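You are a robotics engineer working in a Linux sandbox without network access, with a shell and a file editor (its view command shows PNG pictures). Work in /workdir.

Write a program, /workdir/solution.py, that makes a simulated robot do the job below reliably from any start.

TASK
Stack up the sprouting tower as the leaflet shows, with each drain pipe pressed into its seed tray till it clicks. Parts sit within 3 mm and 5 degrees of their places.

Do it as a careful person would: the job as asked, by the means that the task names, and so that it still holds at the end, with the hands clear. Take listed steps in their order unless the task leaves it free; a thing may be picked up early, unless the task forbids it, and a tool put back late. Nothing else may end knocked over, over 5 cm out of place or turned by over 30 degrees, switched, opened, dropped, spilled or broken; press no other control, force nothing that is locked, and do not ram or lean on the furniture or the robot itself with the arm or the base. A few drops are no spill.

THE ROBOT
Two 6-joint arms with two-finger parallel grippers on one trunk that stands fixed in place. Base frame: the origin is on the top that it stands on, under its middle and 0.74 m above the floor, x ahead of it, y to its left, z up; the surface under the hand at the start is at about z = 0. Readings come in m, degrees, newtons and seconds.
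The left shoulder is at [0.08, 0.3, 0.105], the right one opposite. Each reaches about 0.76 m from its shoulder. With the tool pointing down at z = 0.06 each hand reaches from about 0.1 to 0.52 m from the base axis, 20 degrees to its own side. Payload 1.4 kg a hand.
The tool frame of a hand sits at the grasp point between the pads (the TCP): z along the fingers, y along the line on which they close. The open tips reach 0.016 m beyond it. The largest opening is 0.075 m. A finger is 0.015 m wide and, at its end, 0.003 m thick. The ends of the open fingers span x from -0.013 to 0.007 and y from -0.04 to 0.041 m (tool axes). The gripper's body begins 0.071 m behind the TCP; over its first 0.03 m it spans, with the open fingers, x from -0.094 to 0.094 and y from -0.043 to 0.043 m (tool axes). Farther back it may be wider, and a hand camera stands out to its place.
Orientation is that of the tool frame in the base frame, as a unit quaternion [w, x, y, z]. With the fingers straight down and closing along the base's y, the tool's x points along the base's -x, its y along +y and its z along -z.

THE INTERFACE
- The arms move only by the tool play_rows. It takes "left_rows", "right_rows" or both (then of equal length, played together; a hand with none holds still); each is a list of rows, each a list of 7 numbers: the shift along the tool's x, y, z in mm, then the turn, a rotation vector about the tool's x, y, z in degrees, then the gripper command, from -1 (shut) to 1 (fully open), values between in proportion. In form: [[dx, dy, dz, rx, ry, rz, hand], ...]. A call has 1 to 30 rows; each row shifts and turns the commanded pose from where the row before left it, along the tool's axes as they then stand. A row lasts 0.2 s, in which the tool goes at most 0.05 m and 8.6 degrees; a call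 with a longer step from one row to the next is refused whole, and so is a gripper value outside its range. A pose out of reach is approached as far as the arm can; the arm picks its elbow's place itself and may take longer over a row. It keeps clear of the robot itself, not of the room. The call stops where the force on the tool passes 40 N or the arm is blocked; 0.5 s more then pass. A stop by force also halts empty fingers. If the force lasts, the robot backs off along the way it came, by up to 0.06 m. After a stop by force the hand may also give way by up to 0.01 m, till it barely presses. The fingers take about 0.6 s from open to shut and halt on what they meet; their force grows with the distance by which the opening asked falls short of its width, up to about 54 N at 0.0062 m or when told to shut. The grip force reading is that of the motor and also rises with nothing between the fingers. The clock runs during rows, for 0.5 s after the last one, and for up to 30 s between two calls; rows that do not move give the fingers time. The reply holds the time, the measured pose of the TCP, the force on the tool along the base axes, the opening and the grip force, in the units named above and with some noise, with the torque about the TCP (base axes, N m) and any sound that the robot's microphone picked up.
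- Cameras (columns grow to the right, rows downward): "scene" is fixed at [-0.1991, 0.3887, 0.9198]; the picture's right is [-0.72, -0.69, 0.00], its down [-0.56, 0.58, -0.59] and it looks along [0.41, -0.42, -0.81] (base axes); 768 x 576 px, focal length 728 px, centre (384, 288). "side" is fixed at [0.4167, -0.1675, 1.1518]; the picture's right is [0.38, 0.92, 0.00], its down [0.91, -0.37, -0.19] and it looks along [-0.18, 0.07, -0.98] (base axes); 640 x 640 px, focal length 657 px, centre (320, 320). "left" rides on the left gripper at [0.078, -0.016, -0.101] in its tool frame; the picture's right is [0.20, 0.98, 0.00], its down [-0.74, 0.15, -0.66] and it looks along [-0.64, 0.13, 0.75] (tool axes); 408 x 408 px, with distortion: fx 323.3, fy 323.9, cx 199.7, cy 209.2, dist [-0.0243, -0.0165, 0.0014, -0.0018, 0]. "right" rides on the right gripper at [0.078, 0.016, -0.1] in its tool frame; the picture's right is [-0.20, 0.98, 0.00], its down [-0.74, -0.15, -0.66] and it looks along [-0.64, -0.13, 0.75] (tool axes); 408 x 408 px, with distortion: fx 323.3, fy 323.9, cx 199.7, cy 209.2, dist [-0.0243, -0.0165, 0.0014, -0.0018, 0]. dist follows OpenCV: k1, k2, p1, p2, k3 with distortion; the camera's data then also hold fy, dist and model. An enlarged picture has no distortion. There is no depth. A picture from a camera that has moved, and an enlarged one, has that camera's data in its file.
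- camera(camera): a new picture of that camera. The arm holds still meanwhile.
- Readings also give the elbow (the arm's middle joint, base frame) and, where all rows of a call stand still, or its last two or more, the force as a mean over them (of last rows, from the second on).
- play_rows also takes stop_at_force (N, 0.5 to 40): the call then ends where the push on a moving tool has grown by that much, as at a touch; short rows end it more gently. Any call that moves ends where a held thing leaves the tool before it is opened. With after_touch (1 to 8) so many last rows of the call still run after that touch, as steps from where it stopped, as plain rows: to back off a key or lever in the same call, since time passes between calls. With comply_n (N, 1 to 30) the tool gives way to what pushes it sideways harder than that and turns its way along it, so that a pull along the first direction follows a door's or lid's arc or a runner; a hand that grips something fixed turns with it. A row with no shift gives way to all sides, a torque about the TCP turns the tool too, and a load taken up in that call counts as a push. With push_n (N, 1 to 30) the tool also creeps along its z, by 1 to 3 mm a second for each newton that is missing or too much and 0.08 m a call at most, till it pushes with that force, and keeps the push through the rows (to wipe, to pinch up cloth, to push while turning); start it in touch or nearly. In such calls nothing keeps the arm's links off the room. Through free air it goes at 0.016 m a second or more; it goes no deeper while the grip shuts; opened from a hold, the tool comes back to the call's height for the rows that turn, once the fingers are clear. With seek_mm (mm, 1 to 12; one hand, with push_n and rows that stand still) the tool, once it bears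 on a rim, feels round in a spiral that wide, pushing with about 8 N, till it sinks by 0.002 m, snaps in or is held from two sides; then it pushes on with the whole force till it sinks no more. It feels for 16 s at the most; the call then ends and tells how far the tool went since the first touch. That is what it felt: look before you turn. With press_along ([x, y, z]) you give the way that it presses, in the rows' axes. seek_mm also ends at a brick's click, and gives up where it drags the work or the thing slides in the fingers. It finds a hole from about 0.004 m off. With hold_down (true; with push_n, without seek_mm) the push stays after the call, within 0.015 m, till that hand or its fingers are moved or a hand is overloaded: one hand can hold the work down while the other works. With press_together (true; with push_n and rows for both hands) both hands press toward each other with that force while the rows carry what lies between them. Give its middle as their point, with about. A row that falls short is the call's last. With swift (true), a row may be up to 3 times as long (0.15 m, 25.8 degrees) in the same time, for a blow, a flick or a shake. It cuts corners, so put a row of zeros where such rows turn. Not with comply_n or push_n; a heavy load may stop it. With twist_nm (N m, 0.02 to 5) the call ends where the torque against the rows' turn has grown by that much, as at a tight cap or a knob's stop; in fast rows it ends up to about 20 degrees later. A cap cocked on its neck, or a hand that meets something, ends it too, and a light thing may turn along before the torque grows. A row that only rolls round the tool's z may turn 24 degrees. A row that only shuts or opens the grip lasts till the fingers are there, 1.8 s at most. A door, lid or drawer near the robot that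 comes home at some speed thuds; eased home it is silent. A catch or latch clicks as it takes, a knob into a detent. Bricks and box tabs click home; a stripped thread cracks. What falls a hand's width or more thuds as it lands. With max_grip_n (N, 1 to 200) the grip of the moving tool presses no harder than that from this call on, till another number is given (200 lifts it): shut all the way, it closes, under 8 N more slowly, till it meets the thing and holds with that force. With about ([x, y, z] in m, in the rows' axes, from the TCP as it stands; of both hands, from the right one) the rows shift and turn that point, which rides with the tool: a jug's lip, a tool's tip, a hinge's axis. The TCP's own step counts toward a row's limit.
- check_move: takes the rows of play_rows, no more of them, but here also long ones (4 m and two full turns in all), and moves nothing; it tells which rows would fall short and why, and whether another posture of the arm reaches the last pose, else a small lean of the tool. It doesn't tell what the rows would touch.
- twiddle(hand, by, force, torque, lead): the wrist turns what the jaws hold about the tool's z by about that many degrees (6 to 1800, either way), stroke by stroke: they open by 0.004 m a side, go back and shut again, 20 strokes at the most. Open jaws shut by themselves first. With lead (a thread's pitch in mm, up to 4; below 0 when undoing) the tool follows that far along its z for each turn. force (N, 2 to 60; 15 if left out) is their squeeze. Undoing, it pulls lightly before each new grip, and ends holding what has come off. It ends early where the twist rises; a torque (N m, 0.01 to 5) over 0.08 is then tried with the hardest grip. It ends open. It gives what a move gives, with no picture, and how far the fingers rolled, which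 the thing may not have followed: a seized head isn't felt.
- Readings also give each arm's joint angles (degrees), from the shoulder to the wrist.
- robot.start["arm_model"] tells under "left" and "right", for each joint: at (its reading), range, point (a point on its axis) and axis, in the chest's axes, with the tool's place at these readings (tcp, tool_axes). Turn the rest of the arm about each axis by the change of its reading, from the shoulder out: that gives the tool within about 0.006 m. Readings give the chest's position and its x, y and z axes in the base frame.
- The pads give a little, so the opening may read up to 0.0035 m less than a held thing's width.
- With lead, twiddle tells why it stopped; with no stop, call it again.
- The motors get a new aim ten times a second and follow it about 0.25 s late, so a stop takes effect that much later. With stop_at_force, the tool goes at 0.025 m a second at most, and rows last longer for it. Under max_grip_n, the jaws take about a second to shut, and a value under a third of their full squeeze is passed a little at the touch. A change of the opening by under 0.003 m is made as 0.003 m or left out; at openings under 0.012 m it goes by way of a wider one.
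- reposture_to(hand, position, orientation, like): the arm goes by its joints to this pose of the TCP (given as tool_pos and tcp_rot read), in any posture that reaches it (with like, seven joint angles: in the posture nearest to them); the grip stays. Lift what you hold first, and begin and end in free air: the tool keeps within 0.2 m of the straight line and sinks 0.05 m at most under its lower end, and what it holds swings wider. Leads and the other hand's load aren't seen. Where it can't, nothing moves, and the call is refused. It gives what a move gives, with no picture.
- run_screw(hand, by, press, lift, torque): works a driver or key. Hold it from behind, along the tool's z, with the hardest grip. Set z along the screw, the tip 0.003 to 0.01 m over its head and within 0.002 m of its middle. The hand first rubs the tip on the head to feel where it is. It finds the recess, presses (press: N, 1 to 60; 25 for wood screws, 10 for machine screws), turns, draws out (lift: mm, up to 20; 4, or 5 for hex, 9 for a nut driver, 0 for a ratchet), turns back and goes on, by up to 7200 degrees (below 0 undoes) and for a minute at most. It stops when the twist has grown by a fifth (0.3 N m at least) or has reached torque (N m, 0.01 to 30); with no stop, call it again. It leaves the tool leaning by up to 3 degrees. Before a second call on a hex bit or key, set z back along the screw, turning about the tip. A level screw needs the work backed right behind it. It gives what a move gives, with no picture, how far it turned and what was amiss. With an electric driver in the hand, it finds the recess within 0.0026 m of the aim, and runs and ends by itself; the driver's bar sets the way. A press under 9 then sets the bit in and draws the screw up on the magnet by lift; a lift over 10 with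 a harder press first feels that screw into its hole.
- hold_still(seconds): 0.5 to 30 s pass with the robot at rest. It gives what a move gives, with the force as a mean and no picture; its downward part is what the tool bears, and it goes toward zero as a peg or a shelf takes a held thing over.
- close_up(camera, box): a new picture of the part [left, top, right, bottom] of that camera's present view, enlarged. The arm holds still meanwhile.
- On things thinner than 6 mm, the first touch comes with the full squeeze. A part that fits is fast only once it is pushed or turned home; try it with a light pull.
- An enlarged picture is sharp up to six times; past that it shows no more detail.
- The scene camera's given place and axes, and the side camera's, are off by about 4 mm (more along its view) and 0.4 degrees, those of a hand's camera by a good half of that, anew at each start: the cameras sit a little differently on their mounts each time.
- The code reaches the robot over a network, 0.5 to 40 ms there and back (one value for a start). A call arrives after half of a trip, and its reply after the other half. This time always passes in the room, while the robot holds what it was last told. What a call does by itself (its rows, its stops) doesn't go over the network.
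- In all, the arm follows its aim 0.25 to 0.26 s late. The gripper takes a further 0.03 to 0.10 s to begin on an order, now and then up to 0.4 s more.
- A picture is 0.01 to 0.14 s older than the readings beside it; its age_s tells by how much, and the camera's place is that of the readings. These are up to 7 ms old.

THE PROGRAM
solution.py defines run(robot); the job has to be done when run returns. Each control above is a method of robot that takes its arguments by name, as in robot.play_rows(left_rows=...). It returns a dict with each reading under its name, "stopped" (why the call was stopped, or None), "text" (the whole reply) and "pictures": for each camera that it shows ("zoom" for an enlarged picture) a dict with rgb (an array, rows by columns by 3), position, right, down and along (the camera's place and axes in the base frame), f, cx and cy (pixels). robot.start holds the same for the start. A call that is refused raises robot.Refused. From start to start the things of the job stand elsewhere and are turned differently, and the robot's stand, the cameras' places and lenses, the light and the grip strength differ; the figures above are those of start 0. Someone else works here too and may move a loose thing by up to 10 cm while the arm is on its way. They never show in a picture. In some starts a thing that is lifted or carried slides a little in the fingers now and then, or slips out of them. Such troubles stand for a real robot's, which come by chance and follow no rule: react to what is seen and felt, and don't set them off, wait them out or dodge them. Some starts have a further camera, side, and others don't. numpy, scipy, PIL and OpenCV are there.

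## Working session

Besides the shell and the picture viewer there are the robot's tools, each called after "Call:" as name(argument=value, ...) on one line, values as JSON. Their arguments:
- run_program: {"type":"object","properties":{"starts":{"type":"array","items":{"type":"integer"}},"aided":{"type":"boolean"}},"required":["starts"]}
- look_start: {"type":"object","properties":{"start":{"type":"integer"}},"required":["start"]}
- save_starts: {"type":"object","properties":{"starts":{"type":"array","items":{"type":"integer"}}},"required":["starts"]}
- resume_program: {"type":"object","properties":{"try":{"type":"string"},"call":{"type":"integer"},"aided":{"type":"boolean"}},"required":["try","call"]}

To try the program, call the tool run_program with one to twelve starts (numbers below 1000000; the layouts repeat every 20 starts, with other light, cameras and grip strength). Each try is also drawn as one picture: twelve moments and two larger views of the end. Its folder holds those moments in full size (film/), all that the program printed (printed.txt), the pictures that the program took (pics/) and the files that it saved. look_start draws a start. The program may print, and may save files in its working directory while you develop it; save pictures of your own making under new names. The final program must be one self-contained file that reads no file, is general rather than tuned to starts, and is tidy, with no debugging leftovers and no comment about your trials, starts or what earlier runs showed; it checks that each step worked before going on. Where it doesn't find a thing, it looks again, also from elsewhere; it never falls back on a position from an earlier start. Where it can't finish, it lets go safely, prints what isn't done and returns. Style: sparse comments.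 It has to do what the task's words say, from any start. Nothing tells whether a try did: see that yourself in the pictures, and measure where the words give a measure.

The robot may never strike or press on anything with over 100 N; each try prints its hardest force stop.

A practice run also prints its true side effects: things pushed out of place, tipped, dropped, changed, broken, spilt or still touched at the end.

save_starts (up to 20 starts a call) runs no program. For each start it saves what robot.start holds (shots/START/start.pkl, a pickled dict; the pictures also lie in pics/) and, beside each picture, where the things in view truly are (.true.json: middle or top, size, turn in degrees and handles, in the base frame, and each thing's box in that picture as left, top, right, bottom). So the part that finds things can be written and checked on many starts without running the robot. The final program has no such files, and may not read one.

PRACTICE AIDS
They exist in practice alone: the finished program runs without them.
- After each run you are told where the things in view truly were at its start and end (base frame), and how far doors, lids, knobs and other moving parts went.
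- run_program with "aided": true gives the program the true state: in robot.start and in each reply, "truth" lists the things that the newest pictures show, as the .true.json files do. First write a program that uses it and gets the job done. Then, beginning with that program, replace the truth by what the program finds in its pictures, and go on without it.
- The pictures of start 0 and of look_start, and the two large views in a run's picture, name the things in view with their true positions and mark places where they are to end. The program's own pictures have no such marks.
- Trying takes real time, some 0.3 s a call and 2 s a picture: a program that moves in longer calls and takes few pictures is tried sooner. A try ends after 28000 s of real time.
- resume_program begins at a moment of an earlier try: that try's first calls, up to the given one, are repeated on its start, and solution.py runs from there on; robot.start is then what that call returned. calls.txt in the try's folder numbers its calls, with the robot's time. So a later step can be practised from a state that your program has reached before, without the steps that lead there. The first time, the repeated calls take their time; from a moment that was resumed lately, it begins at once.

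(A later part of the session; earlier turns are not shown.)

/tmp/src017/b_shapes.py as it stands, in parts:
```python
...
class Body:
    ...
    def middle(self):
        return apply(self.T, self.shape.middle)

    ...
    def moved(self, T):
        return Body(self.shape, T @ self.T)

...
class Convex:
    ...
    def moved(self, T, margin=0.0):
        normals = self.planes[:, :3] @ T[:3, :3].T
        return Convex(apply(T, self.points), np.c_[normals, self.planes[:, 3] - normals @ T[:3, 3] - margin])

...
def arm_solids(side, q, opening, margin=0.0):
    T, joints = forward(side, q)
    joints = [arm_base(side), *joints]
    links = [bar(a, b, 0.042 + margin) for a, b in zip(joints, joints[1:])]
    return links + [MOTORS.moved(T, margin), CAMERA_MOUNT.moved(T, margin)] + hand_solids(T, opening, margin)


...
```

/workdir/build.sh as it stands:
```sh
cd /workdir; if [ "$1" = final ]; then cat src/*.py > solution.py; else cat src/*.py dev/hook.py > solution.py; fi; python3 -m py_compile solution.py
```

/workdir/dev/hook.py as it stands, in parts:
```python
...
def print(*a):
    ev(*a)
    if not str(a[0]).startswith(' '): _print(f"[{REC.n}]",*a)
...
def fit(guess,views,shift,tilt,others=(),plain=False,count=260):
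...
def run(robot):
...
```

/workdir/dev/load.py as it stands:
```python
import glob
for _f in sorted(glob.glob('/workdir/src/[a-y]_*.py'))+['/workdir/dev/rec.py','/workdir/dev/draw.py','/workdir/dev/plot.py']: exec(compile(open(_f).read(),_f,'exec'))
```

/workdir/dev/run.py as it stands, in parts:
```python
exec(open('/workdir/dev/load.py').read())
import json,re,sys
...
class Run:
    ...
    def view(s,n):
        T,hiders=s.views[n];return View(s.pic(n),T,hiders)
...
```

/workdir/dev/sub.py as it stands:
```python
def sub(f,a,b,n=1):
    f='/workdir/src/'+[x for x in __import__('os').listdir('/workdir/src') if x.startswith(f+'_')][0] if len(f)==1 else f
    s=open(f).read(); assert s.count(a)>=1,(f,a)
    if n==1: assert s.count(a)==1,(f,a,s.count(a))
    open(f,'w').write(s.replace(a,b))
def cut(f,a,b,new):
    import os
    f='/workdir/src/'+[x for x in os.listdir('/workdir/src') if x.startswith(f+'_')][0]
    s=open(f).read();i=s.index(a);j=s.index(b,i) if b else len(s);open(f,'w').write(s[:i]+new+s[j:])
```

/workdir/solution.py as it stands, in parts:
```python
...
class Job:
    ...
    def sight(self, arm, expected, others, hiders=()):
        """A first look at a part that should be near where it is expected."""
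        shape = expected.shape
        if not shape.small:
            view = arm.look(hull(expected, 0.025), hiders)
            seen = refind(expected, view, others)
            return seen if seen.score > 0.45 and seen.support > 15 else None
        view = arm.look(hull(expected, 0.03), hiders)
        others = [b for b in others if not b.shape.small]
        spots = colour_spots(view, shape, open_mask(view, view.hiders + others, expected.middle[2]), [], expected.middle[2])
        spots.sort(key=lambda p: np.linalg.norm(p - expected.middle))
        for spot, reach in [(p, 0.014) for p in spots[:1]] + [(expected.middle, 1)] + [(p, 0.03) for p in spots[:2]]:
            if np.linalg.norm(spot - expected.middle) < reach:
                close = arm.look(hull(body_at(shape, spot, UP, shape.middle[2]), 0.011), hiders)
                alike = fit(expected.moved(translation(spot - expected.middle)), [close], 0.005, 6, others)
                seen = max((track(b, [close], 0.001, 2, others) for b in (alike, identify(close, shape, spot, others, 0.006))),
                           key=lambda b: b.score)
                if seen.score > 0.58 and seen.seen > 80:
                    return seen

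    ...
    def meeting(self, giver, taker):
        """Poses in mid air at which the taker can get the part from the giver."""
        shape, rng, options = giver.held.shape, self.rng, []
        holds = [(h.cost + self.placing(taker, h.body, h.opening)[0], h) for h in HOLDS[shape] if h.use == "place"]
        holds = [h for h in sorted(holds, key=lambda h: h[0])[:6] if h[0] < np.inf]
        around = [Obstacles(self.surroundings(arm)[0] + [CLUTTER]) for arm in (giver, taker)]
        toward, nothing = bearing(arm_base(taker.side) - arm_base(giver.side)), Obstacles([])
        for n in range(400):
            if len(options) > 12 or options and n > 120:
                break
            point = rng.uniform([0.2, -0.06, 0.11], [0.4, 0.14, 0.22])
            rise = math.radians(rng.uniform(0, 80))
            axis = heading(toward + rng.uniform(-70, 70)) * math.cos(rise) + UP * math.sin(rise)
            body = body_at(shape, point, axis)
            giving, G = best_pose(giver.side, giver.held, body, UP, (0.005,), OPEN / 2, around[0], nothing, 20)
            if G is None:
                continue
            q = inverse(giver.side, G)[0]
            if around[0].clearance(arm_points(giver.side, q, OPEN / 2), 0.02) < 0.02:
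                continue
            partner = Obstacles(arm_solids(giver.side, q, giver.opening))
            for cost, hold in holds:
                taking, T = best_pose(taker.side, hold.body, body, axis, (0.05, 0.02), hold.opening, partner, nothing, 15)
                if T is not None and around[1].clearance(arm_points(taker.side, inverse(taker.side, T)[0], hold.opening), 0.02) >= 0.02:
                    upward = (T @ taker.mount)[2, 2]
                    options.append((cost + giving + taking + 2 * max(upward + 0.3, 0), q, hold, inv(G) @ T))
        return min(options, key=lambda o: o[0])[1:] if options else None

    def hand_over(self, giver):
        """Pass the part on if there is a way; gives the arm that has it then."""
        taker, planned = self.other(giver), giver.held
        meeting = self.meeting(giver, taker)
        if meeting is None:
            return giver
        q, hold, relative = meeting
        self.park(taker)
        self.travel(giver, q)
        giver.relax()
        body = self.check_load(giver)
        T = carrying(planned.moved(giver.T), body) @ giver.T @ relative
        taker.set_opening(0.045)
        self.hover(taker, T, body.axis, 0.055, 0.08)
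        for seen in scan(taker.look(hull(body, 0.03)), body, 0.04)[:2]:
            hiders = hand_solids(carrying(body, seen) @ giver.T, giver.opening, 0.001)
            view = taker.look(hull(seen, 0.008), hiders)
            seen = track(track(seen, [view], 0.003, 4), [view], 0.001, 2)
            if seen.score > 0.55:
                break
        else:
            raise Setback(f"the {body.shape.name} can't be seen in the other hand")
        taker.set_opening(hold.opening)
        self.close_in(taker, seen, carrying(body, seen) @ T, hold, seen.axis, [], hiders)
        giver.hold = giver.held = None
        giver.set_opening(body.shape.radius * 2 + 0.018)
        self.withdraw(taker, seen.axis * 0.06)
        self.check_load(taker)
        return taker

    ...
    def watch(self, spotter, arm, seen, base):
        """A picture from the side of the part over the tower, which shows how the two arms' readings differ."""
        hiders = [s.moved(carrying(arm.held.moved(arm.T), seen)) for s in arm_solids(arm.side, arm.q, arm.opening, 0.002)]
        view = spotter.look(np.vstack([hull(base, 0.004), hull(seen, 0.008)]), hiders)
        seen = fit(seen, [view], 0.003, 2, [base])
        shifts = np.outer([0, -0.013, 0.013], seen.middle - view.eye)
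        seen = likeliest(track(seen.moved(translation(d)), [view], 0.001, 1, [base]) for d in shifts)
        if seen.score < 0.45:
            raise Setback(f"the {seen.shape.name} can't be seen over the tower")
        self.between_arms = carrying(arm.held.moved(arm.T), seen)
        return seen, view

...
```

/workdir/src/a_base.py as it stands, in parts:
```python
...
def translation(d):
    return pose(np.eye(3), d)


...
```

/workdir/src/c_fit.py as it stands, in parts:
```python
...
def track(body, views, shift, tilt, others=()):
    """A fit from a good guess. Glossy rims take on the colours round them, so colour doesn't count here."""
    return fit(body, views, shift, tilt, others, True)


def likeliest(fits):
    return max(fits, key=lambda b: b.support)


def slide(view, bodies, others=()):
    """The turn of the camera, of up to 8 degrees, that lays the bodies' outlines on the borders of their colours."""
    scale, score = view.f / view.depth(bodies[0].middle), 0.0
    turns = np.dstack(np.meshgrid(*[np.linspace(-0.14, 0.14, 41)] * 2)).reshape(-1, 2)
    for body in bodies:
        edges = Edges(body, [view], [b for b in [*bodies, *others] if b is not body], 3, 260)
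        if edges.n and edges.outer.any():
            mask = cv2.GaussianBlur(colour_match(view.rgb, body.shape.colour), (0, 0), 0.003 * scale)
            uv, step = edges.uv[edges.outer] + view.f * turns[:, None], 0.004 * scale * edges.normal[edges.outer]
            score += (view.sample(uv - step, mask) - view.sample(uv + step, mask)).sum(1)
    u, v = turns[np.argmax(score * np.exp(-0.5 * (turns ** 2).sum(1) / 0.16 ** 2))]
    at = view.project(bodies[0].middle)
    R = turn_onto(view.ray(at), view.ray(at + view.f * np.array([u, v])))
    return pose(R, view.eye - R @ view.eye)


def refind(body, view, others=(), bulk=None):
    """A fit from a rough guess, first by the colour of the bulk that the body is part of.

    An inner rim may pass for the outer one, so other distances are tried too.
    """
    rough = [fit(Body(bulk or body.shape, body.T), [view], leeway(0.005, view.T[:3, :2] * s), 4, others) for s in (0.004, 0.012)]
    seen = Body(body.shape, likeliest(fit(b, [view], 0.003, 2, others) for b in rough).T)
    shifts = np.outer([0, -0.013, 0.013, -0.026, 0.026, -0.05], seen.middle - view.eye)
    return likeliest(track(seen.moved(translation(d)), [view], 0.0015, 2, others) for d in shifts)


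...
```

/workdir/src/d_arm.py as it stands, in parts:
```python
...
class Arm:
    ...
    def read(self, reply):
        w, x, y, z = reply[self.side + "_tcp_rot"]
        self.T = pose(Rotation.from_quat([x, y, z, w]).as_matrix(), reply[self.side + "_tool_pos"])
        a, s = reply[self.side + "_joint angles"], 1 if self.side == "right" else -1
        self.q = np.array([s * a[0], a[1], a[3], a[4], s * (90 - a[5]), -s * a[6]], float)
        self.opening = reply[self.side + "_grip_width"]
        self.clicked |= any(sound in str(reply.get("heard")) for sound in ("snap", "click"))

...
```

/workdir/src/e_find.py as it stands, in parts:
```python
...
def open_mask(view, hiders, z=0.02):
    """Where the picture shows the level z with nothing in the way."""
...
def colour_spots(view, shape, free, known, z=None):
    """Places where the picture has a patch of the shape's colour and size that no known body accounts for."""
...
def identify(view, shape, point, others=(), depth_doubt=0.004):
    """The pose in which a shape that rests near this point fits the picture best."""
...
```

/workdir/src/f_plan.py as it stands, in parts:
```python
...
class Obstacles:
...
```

View /tmp/m.png

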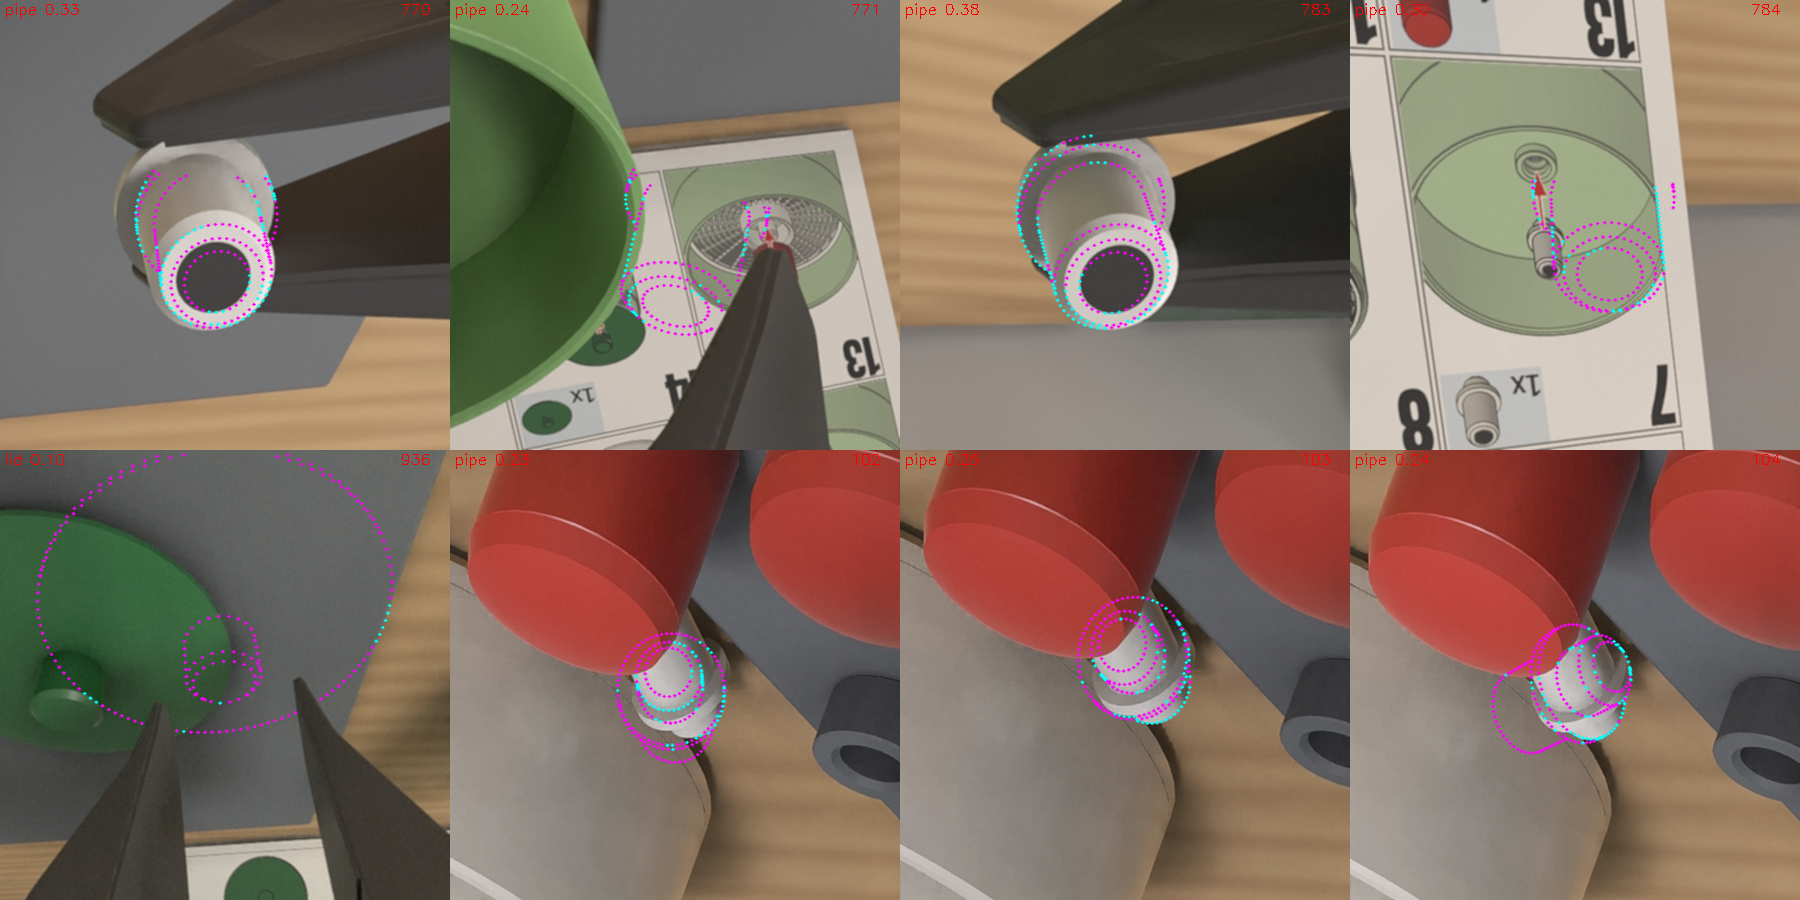

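```bash
cd /workdir && cat > /tmp/e1.py <<'EOF'
import sys
sys.path.insert(0,'/workdir/dev')
from sub import sub, cut
sub('c', '''def slide(view, bodies, others=()):''', '''def ranged(body, view, shares, shift, tilt, others=()):
    """The likeliest of the fits that start from several distances, each farther by a share of the guessed one."""
    return likeliest(track(body.moved(translation(d)), [view], shift, tilt, others) for d in np.outer(shares, body.middle - view.eye))


def slide(view, bodies, others=()):''')
sub('c', '''    shifts = np.outer([0, -0.013, 0.013, -0.026, 0.026, -0.05], seen.middle - view.eye)
    return likeliest(track(seen.moved(translation(d)), [view], 0.0015, 2, others) for d in shifts)
''', '''    return ranged(seen, view, (0, -0.013, 0.013, -0.026, 0.026, -0.05), 0.0015, 2, others)
''')
sub('h', '''        seen = fit(seen, [view], 0.003, 2, [base])
        shifts = np.outer([0, -0.013, 0.013], seen.middle - view.eye)
        seen = likeliest(track(seen.moved(translation(d)), [view], 0.001, 1, [base]) for d in shifts)
''', '''        seen = ranged(fit(seen, [view], 0.003, 2, [base]), view, (0, -0.013, 0.013), 0.001, 1, [base])
''')
sub('h', '''            seen = track(track(seen, [view], 0.003, 4), [view], 0.001, 2)
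''', '''            seen = track(ranged(seen, view, (0, -0.05, 0.05, -0.1, 0.1), 0.002, 4), [view], 0.001, 2)
''')
sub('h', '''body, 0.04)[:2]:''', '''body, 0.04)[:3]:''')
sub('h', '''        others = [b for b in others if not b.shape.small]
        spots = colour_spots(view, shape, open_mask(view, view.hiders + others, expected.middle[2]), [], expected.middle[2])
''', '''        large = [b for b in others if not b.shape.small]
        spots = colour_spots(view, shape, open_mask(view, view.hiders + large, expected.middle[2]), [], expected.middle[2])
''')
sub('h', '''                alike = fit(expected.moved(translation(spot - expected.middle)), [close], 0.005, 6, others)
                seen = max((track(b, [close], 0.001, 2, others) for b in (alike, identify(close, shape, spot, others, 0.006))),
                           key=lambda b: b.score)
''', '''                guesses = [fit(expected.moved(translation(spot - expected.middle)), [close], 0.005, 6, around) for around in (large, others)]
                guesses.append(identify(close, shape, spot, large, 0.006))
                seen = likeliest(max((track(b, [close], 0.001, 2, around) for b in guesses), key=lambda b: b.score) for around in (large, others))
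''')
sub('h', '''partner = Obstacles(arm_solids(giver.side, q, giver.opening))''', '''partner = Obstacles(arm_solids(giver.side, q, giver.opening, 0.001))''')
EOF
python3 /tmp/e1.py && sh build.sh && cat dev/run.py | head -80; sed -n '/^def arm_solids/,/^def /p;/^def hand_solids/,/^def /p' src/b_shapes.py
```

```text
exec(open('/workdir/dev/load.py').read())
import json,re,sys
from PIL import Image
SHAPES={s.name:s for s in (BASIN,TRAY,PIPE,MESH,BELL,LID,SOCKET,HUB,*STACKS)}
class FakeRobot:
    Refused=RuntimeError
class U(pickle.Unpickler):
    def persistent_load(s,p):
        return FakeRobot() if p[0]=='robot' else SHAPES[p[1]] if p[0]=='shape' else globals()[p[1]] if p[0]=='class' else HOLDS[SHAPES[p[1]]][p[2]]
class Run:
    def __init__(s,name):
        s.dir=glob.glob(f'/workdir/runs/{name}')[0]
        calls=[int(l.split()[0]) for l in open(s.dir+'/calls.txt') if 'close_up' in l]
        files=sorted(glob.glob(s.dir+'/pics/*_zoom.png'),key=lambda f:int(os.path.basename(f).split('_')[0]))
        s.file=dict(zip(calls[len(calls)-len(files):],files))
        s.log=pickle.load(open(s.dir+'/log.pkl','rb'))
        if os.path.exists(s.dir+'/fits.pkl'): s.views,s.fits=U(open(s.dir+'/fits.pkl','rb')).load()
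    def state(s,n): return U(open(f'{s.dir}/state/{n}.pkl','rb')).load()
    def pic(s,n):
        p=json.load(open(s.file[n][:-3]+'json'));p['rgb']=np.array(Image.open(s.file[n]).convert('RGB'));return p
    def reply(s,n): return [e for e in s.log if e['n']<=n][-1]['r']
    def view(s,n):
        T,hiders=s.views[n];return View(s.pic(n),T,hiders)
    def hand_view(s,n,arm,blind=None):
        p=s.pic(n);arm.read(s.reply(n));arm.T=camera_pose(p)@inv(arm.given_mount)
        return View(p,arm.T@arm.mount,hand_solids(arm.T,arm.opening,arm.blind if blind is None else blind))
def wire(view,solids,im,scale=2,col=(0,255,255)):
    for c in solids:
        uv=view.project(c.points[view.depth(c.points)>0.02])*scale
        if len(uv)>2: cv2.polylines(im,[cv2.convexHull(np.clip(uv,-9000,9000).astype(np.int32))],True,col,1,cv2.LINE_AA)
    return im
def bright(view,g=0.6):
    return cv2.resize((255*(view.rgb[:,:,::-1]/255)**g).astype(np.uint8),None,fx=2,fy=2,interpolation=cv2.INTER_CUBIC)
def joints(R,side,a,b):
    for e in R.log:
        if a<=e['n']<=b and (side+'_rows' in e['args'] or e['args'].get('hand')==side):
            r=e['r']; rows=np.array(e['args'].get(side+'_rows',[[0]*7]))
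            print(e['n'],len(rows),np.round(rows[:,:6].sum(0),1),np.round(np.array(r[side+'_tool_pos'])*1e3,1),np.round(np.array(r[side+'_joint angles'])[[0,1,3,4,5,6]],1),r[side+'_ft_force'],r[side+'_grip_width'])
def hand_solids(T, opening, margin=0.0):
    sides = [T @ pose(np.diag([1.0, s, 1.0]), [0, s * opening / 2, 0]) for s in (1, -1)]
    return [piece.moved(S, margin) for S in sides for piece in FINGER_PIECES] + [PALM.moved(T, margin)]


def arm_solids(side, q, opening, margin=0.0):
def arm_solids(side, q, opening, margin=0.0):
    T, joints = forward(side, q)
    joints = [arm_base(side), *joints]
    links = [bar(a, b, 0.042 + margin) for a, b in zip(joints, joints[1:])]
    return links + [MOTORS.moved(T, margin), CAMERA_MOUNT.moved(T, margin)] + hand_solids(T, opening, margin)


BASIN = Shape("basin", "white", [(0, 0), (57, 0), (60, 3), (60, 45.5, 0.2), (59.5, 46, 0.3), (56, 46, 0.2), (55, 45, 0.3),
                                 (55, 6.5, 0.1), (0, 6.5)])
TRAY_OUTLINE = [(5, 0), (51.5, 0, 0.1), (53.5, 2, 0.1), (53.5, 8), (58, 8), (58, 48, 0.4), (55.6, 48, 0.3), (55, 47.2, 0.2),
                (55, 11.7), (8.9, 11.7, 0.1), (8.9, 16, 0.4), (6.1, 16, 0.4), (5, 14.6, 0.4)]
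TRAY = Shape("tray", "green", TRAY_OUTLINE)
PIPE = Shape("pipe", "white", [(0, 0), (3.4, 0, 0.4), (4.82, 1.6, 0.3), (4.82, 7, 0.2), (8.03, 7, 0.5), (8.03, 9, 0.5),
                               (6.03, 9, 0.3), (6.03, 22, 0.15), (5, 23.1, 0.3), (3.55, 23.1, 0.7), (3.55, 12), (0, 12)])
MESH = Shape("mesh", "white", [(13.7, 0), (53.5, 0, 0.2), (53.5, 5, 0.2), (17, 5), (17, 18, 0.5), (14.9, 18, 0.2), (13.7, 16.8, 0.3)])
HUB = Shape("hub", "white", [(13.7, 0), (14, 0), (17, 5), (17, 18, 0.5), (14.9, 18, 0.2), (13.7, 16.8, 0.3)])
BELL = Shape("bell", "red", [(0, 0), (0, 22), (10.7, 22), (10.7, 0.8, 0.3), (13.05, 0.8, 0.3), (13.05, 21.9, 0.3), (11.95, 25, 0.3),
                             (0, 25)])
STACKS = [Shape("stack", "green", [(5, 8 - 40 * n), (58, 8 - 40 * n), *TRAY_OUTLINE[5:]]) for n in range(3)]
LID = Shape("lid", "dark green", [(0, 8), (50.5, 8), (50.5, 0), (52, 0, 0.1), (53.5, 2, 0.1), (53.5, 8), (58, 8, 0.2),
                                  (58, 10.5, 0.2), (12, 14.5, 0.2), (12, 30, 0.4), (10, 32, 0.4), (0, 32)])
```

```bash
cd /workdir && cat > dev/t70.py <<'EOF'
exec(open('/workdir/dev/run.py').read())
R=Run('019_start65')
for n in (770,783):
    f=[x for x in R.fits if x[0]==n] if isinstance(R.fits,list) else R.fits[n]
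    print(n,type(R.fits),len(f))
    print(f[0])
EOF
python3 dev/t70.py; sed -n 1,40p dev/ov.py
```

```text
# ov.py COLS SIZE run:n,n ...   all final fits of a picture, drawn on it
exec(open('/workdir/dev/run.py').read())
def draw(view,fits,size):
    k=size/view.size[0];im=cv2.resize((255*(view.rgb[:,:,::-1]/255)**0.8).astype(np.uint8),None,fx=k,fy=k,interpolation=cv2.INTER_CUBIC)
    for i,(b,others) in enumerate(fits):
        e=Edges(b,[view],others,3,300,True)
        if e.n:
            like=(e.strength*np.exp(-0.5*(e.at/0.8)**2)).max(1)
            for u,l in zip(e.uv*k,like): cv2.circle(im,(int(u[0]*16-8),int(u[1]*16-8)),16,(255,0,255) if l<0.3 else ((255,255,0),(0,255,255),(255,128,0))[i%3],-1,cv2.LINE_AA,4)
        cv2.putText(im,f"{b.shape.name} {getattr(b,'score',0):.2f}",(4,14+16*i),0,0.5,(0,0,255),1)
    return im
def montage(ims,cols):
    h=max(i.shape[0] for i in ims);ims=[np.pad(i,((0,h-i.shape[0]),(0,0),(0,0))) for i in ims]
    while len(ims)%cols: ims.append(ims[0]*0)
    cv2.imwrite('/tmp/m.png',np.vstack([np.hstack(ims[i:i+cols]) for i in range(0,len(ims),cols)]))
if __name__=='__main__':
    ims=[]
    for a in sys.argv[3:]:
        run,ns=a.split(':');R=Run(run)
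        for n in map(int,ns.split(',')):
            last=[]
            for f in R.fits:
                if n in f['n']: last=[(b,o) for b,o in last if b.shape is not f['out'].shape or np.linalg.norm(b.middle-f['out'].middle)>0.02]+[(f['out'],f['others'])]
            ims.append(draw(R.view(n),last,int(sys.argv[2])));cv2.putText(ims[-1],str(n),(int(sys.argv[2])-50,14),0,0.5,(0,0,255),1)
    montage(ims,int(sys.argv[1]))Traceback (most recent call last):
  File "/workdir/dev/t70.py", line 4, in <module>
    f=[x for x in R.fits if x[0]==n] if isinstance(R.fits,list) else R.fits[n]
                            ~^^^
KeyError: 0
```

```bash
cd /workdir && (time python3 dev/t52.py 'range(0,20,2)' m > /tmp/t52a.txt 2>&1) 2>&1 | grep real & (cd /workdir; python3 dev/t52.py 'range(1,20,2)' m > /tmp/t52b.txt 2>&1); wait; grep -c . /tmp/t52a.txt /tmp/t52b.txt; grep '!!' /tmp/t52a.txt /tmp/t52b.txt | head; head -c 1500 /tmp/t52a.txt
```

```text
real	1m48.188s
/tmp/t52a.txt:10
/tmp/t52b.txt:10
0 m T:r13 P:l16>r3 M:r2 B:r2 T:r6 P:l17>r3 M:r2 B:r2 T:l7v(0.35,0.05)r7 P:l17>r3 M:r3 B:r4 L:r3 7s
2 m T:pr38shv(0.37,-0.05)178shv(0.14,-0.13)r10 P:l17>r3 M:r2 B:r2 T:r6 P:r3 M:r2 B:r2 T:l7v(0.36,0.12)r9 P:l21>r4 M:r3 B:r2 L:r3 20s
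4 m T:r11 P:r3 M:r2 B:r2 T:r7 P:l17>r3 M:r2 B:r2 T:l7v(0.15,-0.04)r6 P:l17>r3 M:r3 B:l14>r2 L:r3 6s
6 m T:r11 P:r3 M:r2 B:r1 T:r6 P:r3 M:r2 B:r2 T:l7v(0.33,0.09)r6 P:l19>r3 M:r3 B:r2 L:r3 7s
8 m T:r9 P:l19>r3 M:r2 B:r1 T:r7 P:l19>r3 M:r2 B:r2 T:l7v(0.15,0.08)r6 P:l17>r3 M:r3 B:r3 L:r3 7s
10 m T:r11 P:l13>r3 M:r2 B:r2 T:r7 P:l21>r4 M:r2 B:r2 T:l7v(0.14,-0.02)r7 P:l21>r5 M:r3 B:r3 L:r3 9s
12 m T:r9 P:r3 M:r2 B:r1 T:r7 P:l20>r4 M:r2 B:r2 T:l7v(0.18,-0.10)r7 P:l21>r5 M:r3 B:r2 L:r3 6s
14 m T:r11 P:r3 M:r2 B:r2 T:18v(0.20,0.01)r9 P:l17>r3 M:r3 B:r2 T:l7v(0.20,-0.06)r7 P:l20>r7 M:r4 B:r3 L:r4 10s
16 m T:r13 P:r3 M:r2 B:r1 T:r9 P:r3 M:r2 B:r2 T:r9 P:l16>r3 M:r4 B:r2 L:r3 6s
18 m T:pr39shv(0.20,0.04)r8 P:r3 M:r2 B:r2 T:l7v(0.14,-0.13)r7 P:r3 M:r2 B:r2 T:l6v(0.15,-0.09)r7 P:l17>r3 M:r3 B:r3 L:r3 15s
```

```bash
cd /workdir && cat > dev/t70.py <<'EOF'
exec(open('/workdir/dev/run.py').read())
R=Run('019_start65')
for n in (770,783):
    f=[x for x in R.fits if n in x['n']]
    print(f[0].keys())
    g=f[0]['guess'] if 'guess' in f[0] else f[0]['out']
    v=R.view(n)
    s=track(ranged(g,v,(0,-0.05,0.05,-0.1,0.1),0.002,4),[v],0.001,2)
    print(n,s.score,s.seen,np.linalg.norm(s.middle-v.eye)/np.linalg.norm(g.middle-v.eye))
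R=Run('019_start62')
for n in (102,103,104):
    f=[x for x in R.fits if n in x['n']]
    print(n,[round(x['out'].score,2) for x in f][:12])
EOF
python3 dev/t70.py; cat ev.sh; W=170 ./ev.sh 019_start62 95 106
```

```text
dict_keys(['n', 'caller', 'guess', 'shift', 'tilt', 'others', 'plain', 'out'])
770 0.7033035982759056 226 0.8872702243849927
dict_keys(['n', 'caller', 'guess', 'shift', 'tilt', 'others', 'plain', 'out'])
783 0.7080475710276775 226 0.8933705404536733
102 [np.float64(0.42), np.float64(0.52), np.float64(0.23)]
103 [np.float64(0.42), np.float64(0.51), np.float64(0.25)]
104 [np.float64(0.41), np.float64(0.51), np.float64(0.24)]
#!/bin/sh
# ev.sh RUN FROM TO [f]   events between two call numbers; f = with fits
awk -v a=$2 -v b=$3 '{n=substr($1,2)+0; if(n>=a&&n<=b)print}' /workdir/runs/$1/events.txt | if [ "$4" = f ]; then grep -v '> travel\|CHECKP\|back_off'; else grep -v '> travel\|  fit \|CHECKP\|back_off\|MAP'; fi | cut -c1-${W:-200}
[100 163s] > sight left pipe@[0.255 0.025 0.008]/98,168
[104 163s] Setback: the pipe has gone from its place
[104 163s] > survey (tray) <function Job.advanc
```

```bash
cd /workdir && sed -i 's/(0, -0.05, 0.05, -0.1, 0.1), 0.002, 4)/(0, -0.06, 0.06, -0.12, 0.12), 0.002, 4)/' src/h_job.py && python3 dev/t70.py | head -4 && sh build.sh && python3 -c "import solution"
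```

```text
dict_keys(['n', 'caller', 'guess', 'shift', 'tilt', 'others', 'plain', 'out'])
770 0.7033035982759056 226 0.8872702243849927
dict_keys(['n', 'caller', 'guess', 'shift', 'tilt', 'others', 'plain', 'out'])
783 0.7080475710276775 226 0.8933705404536733
```

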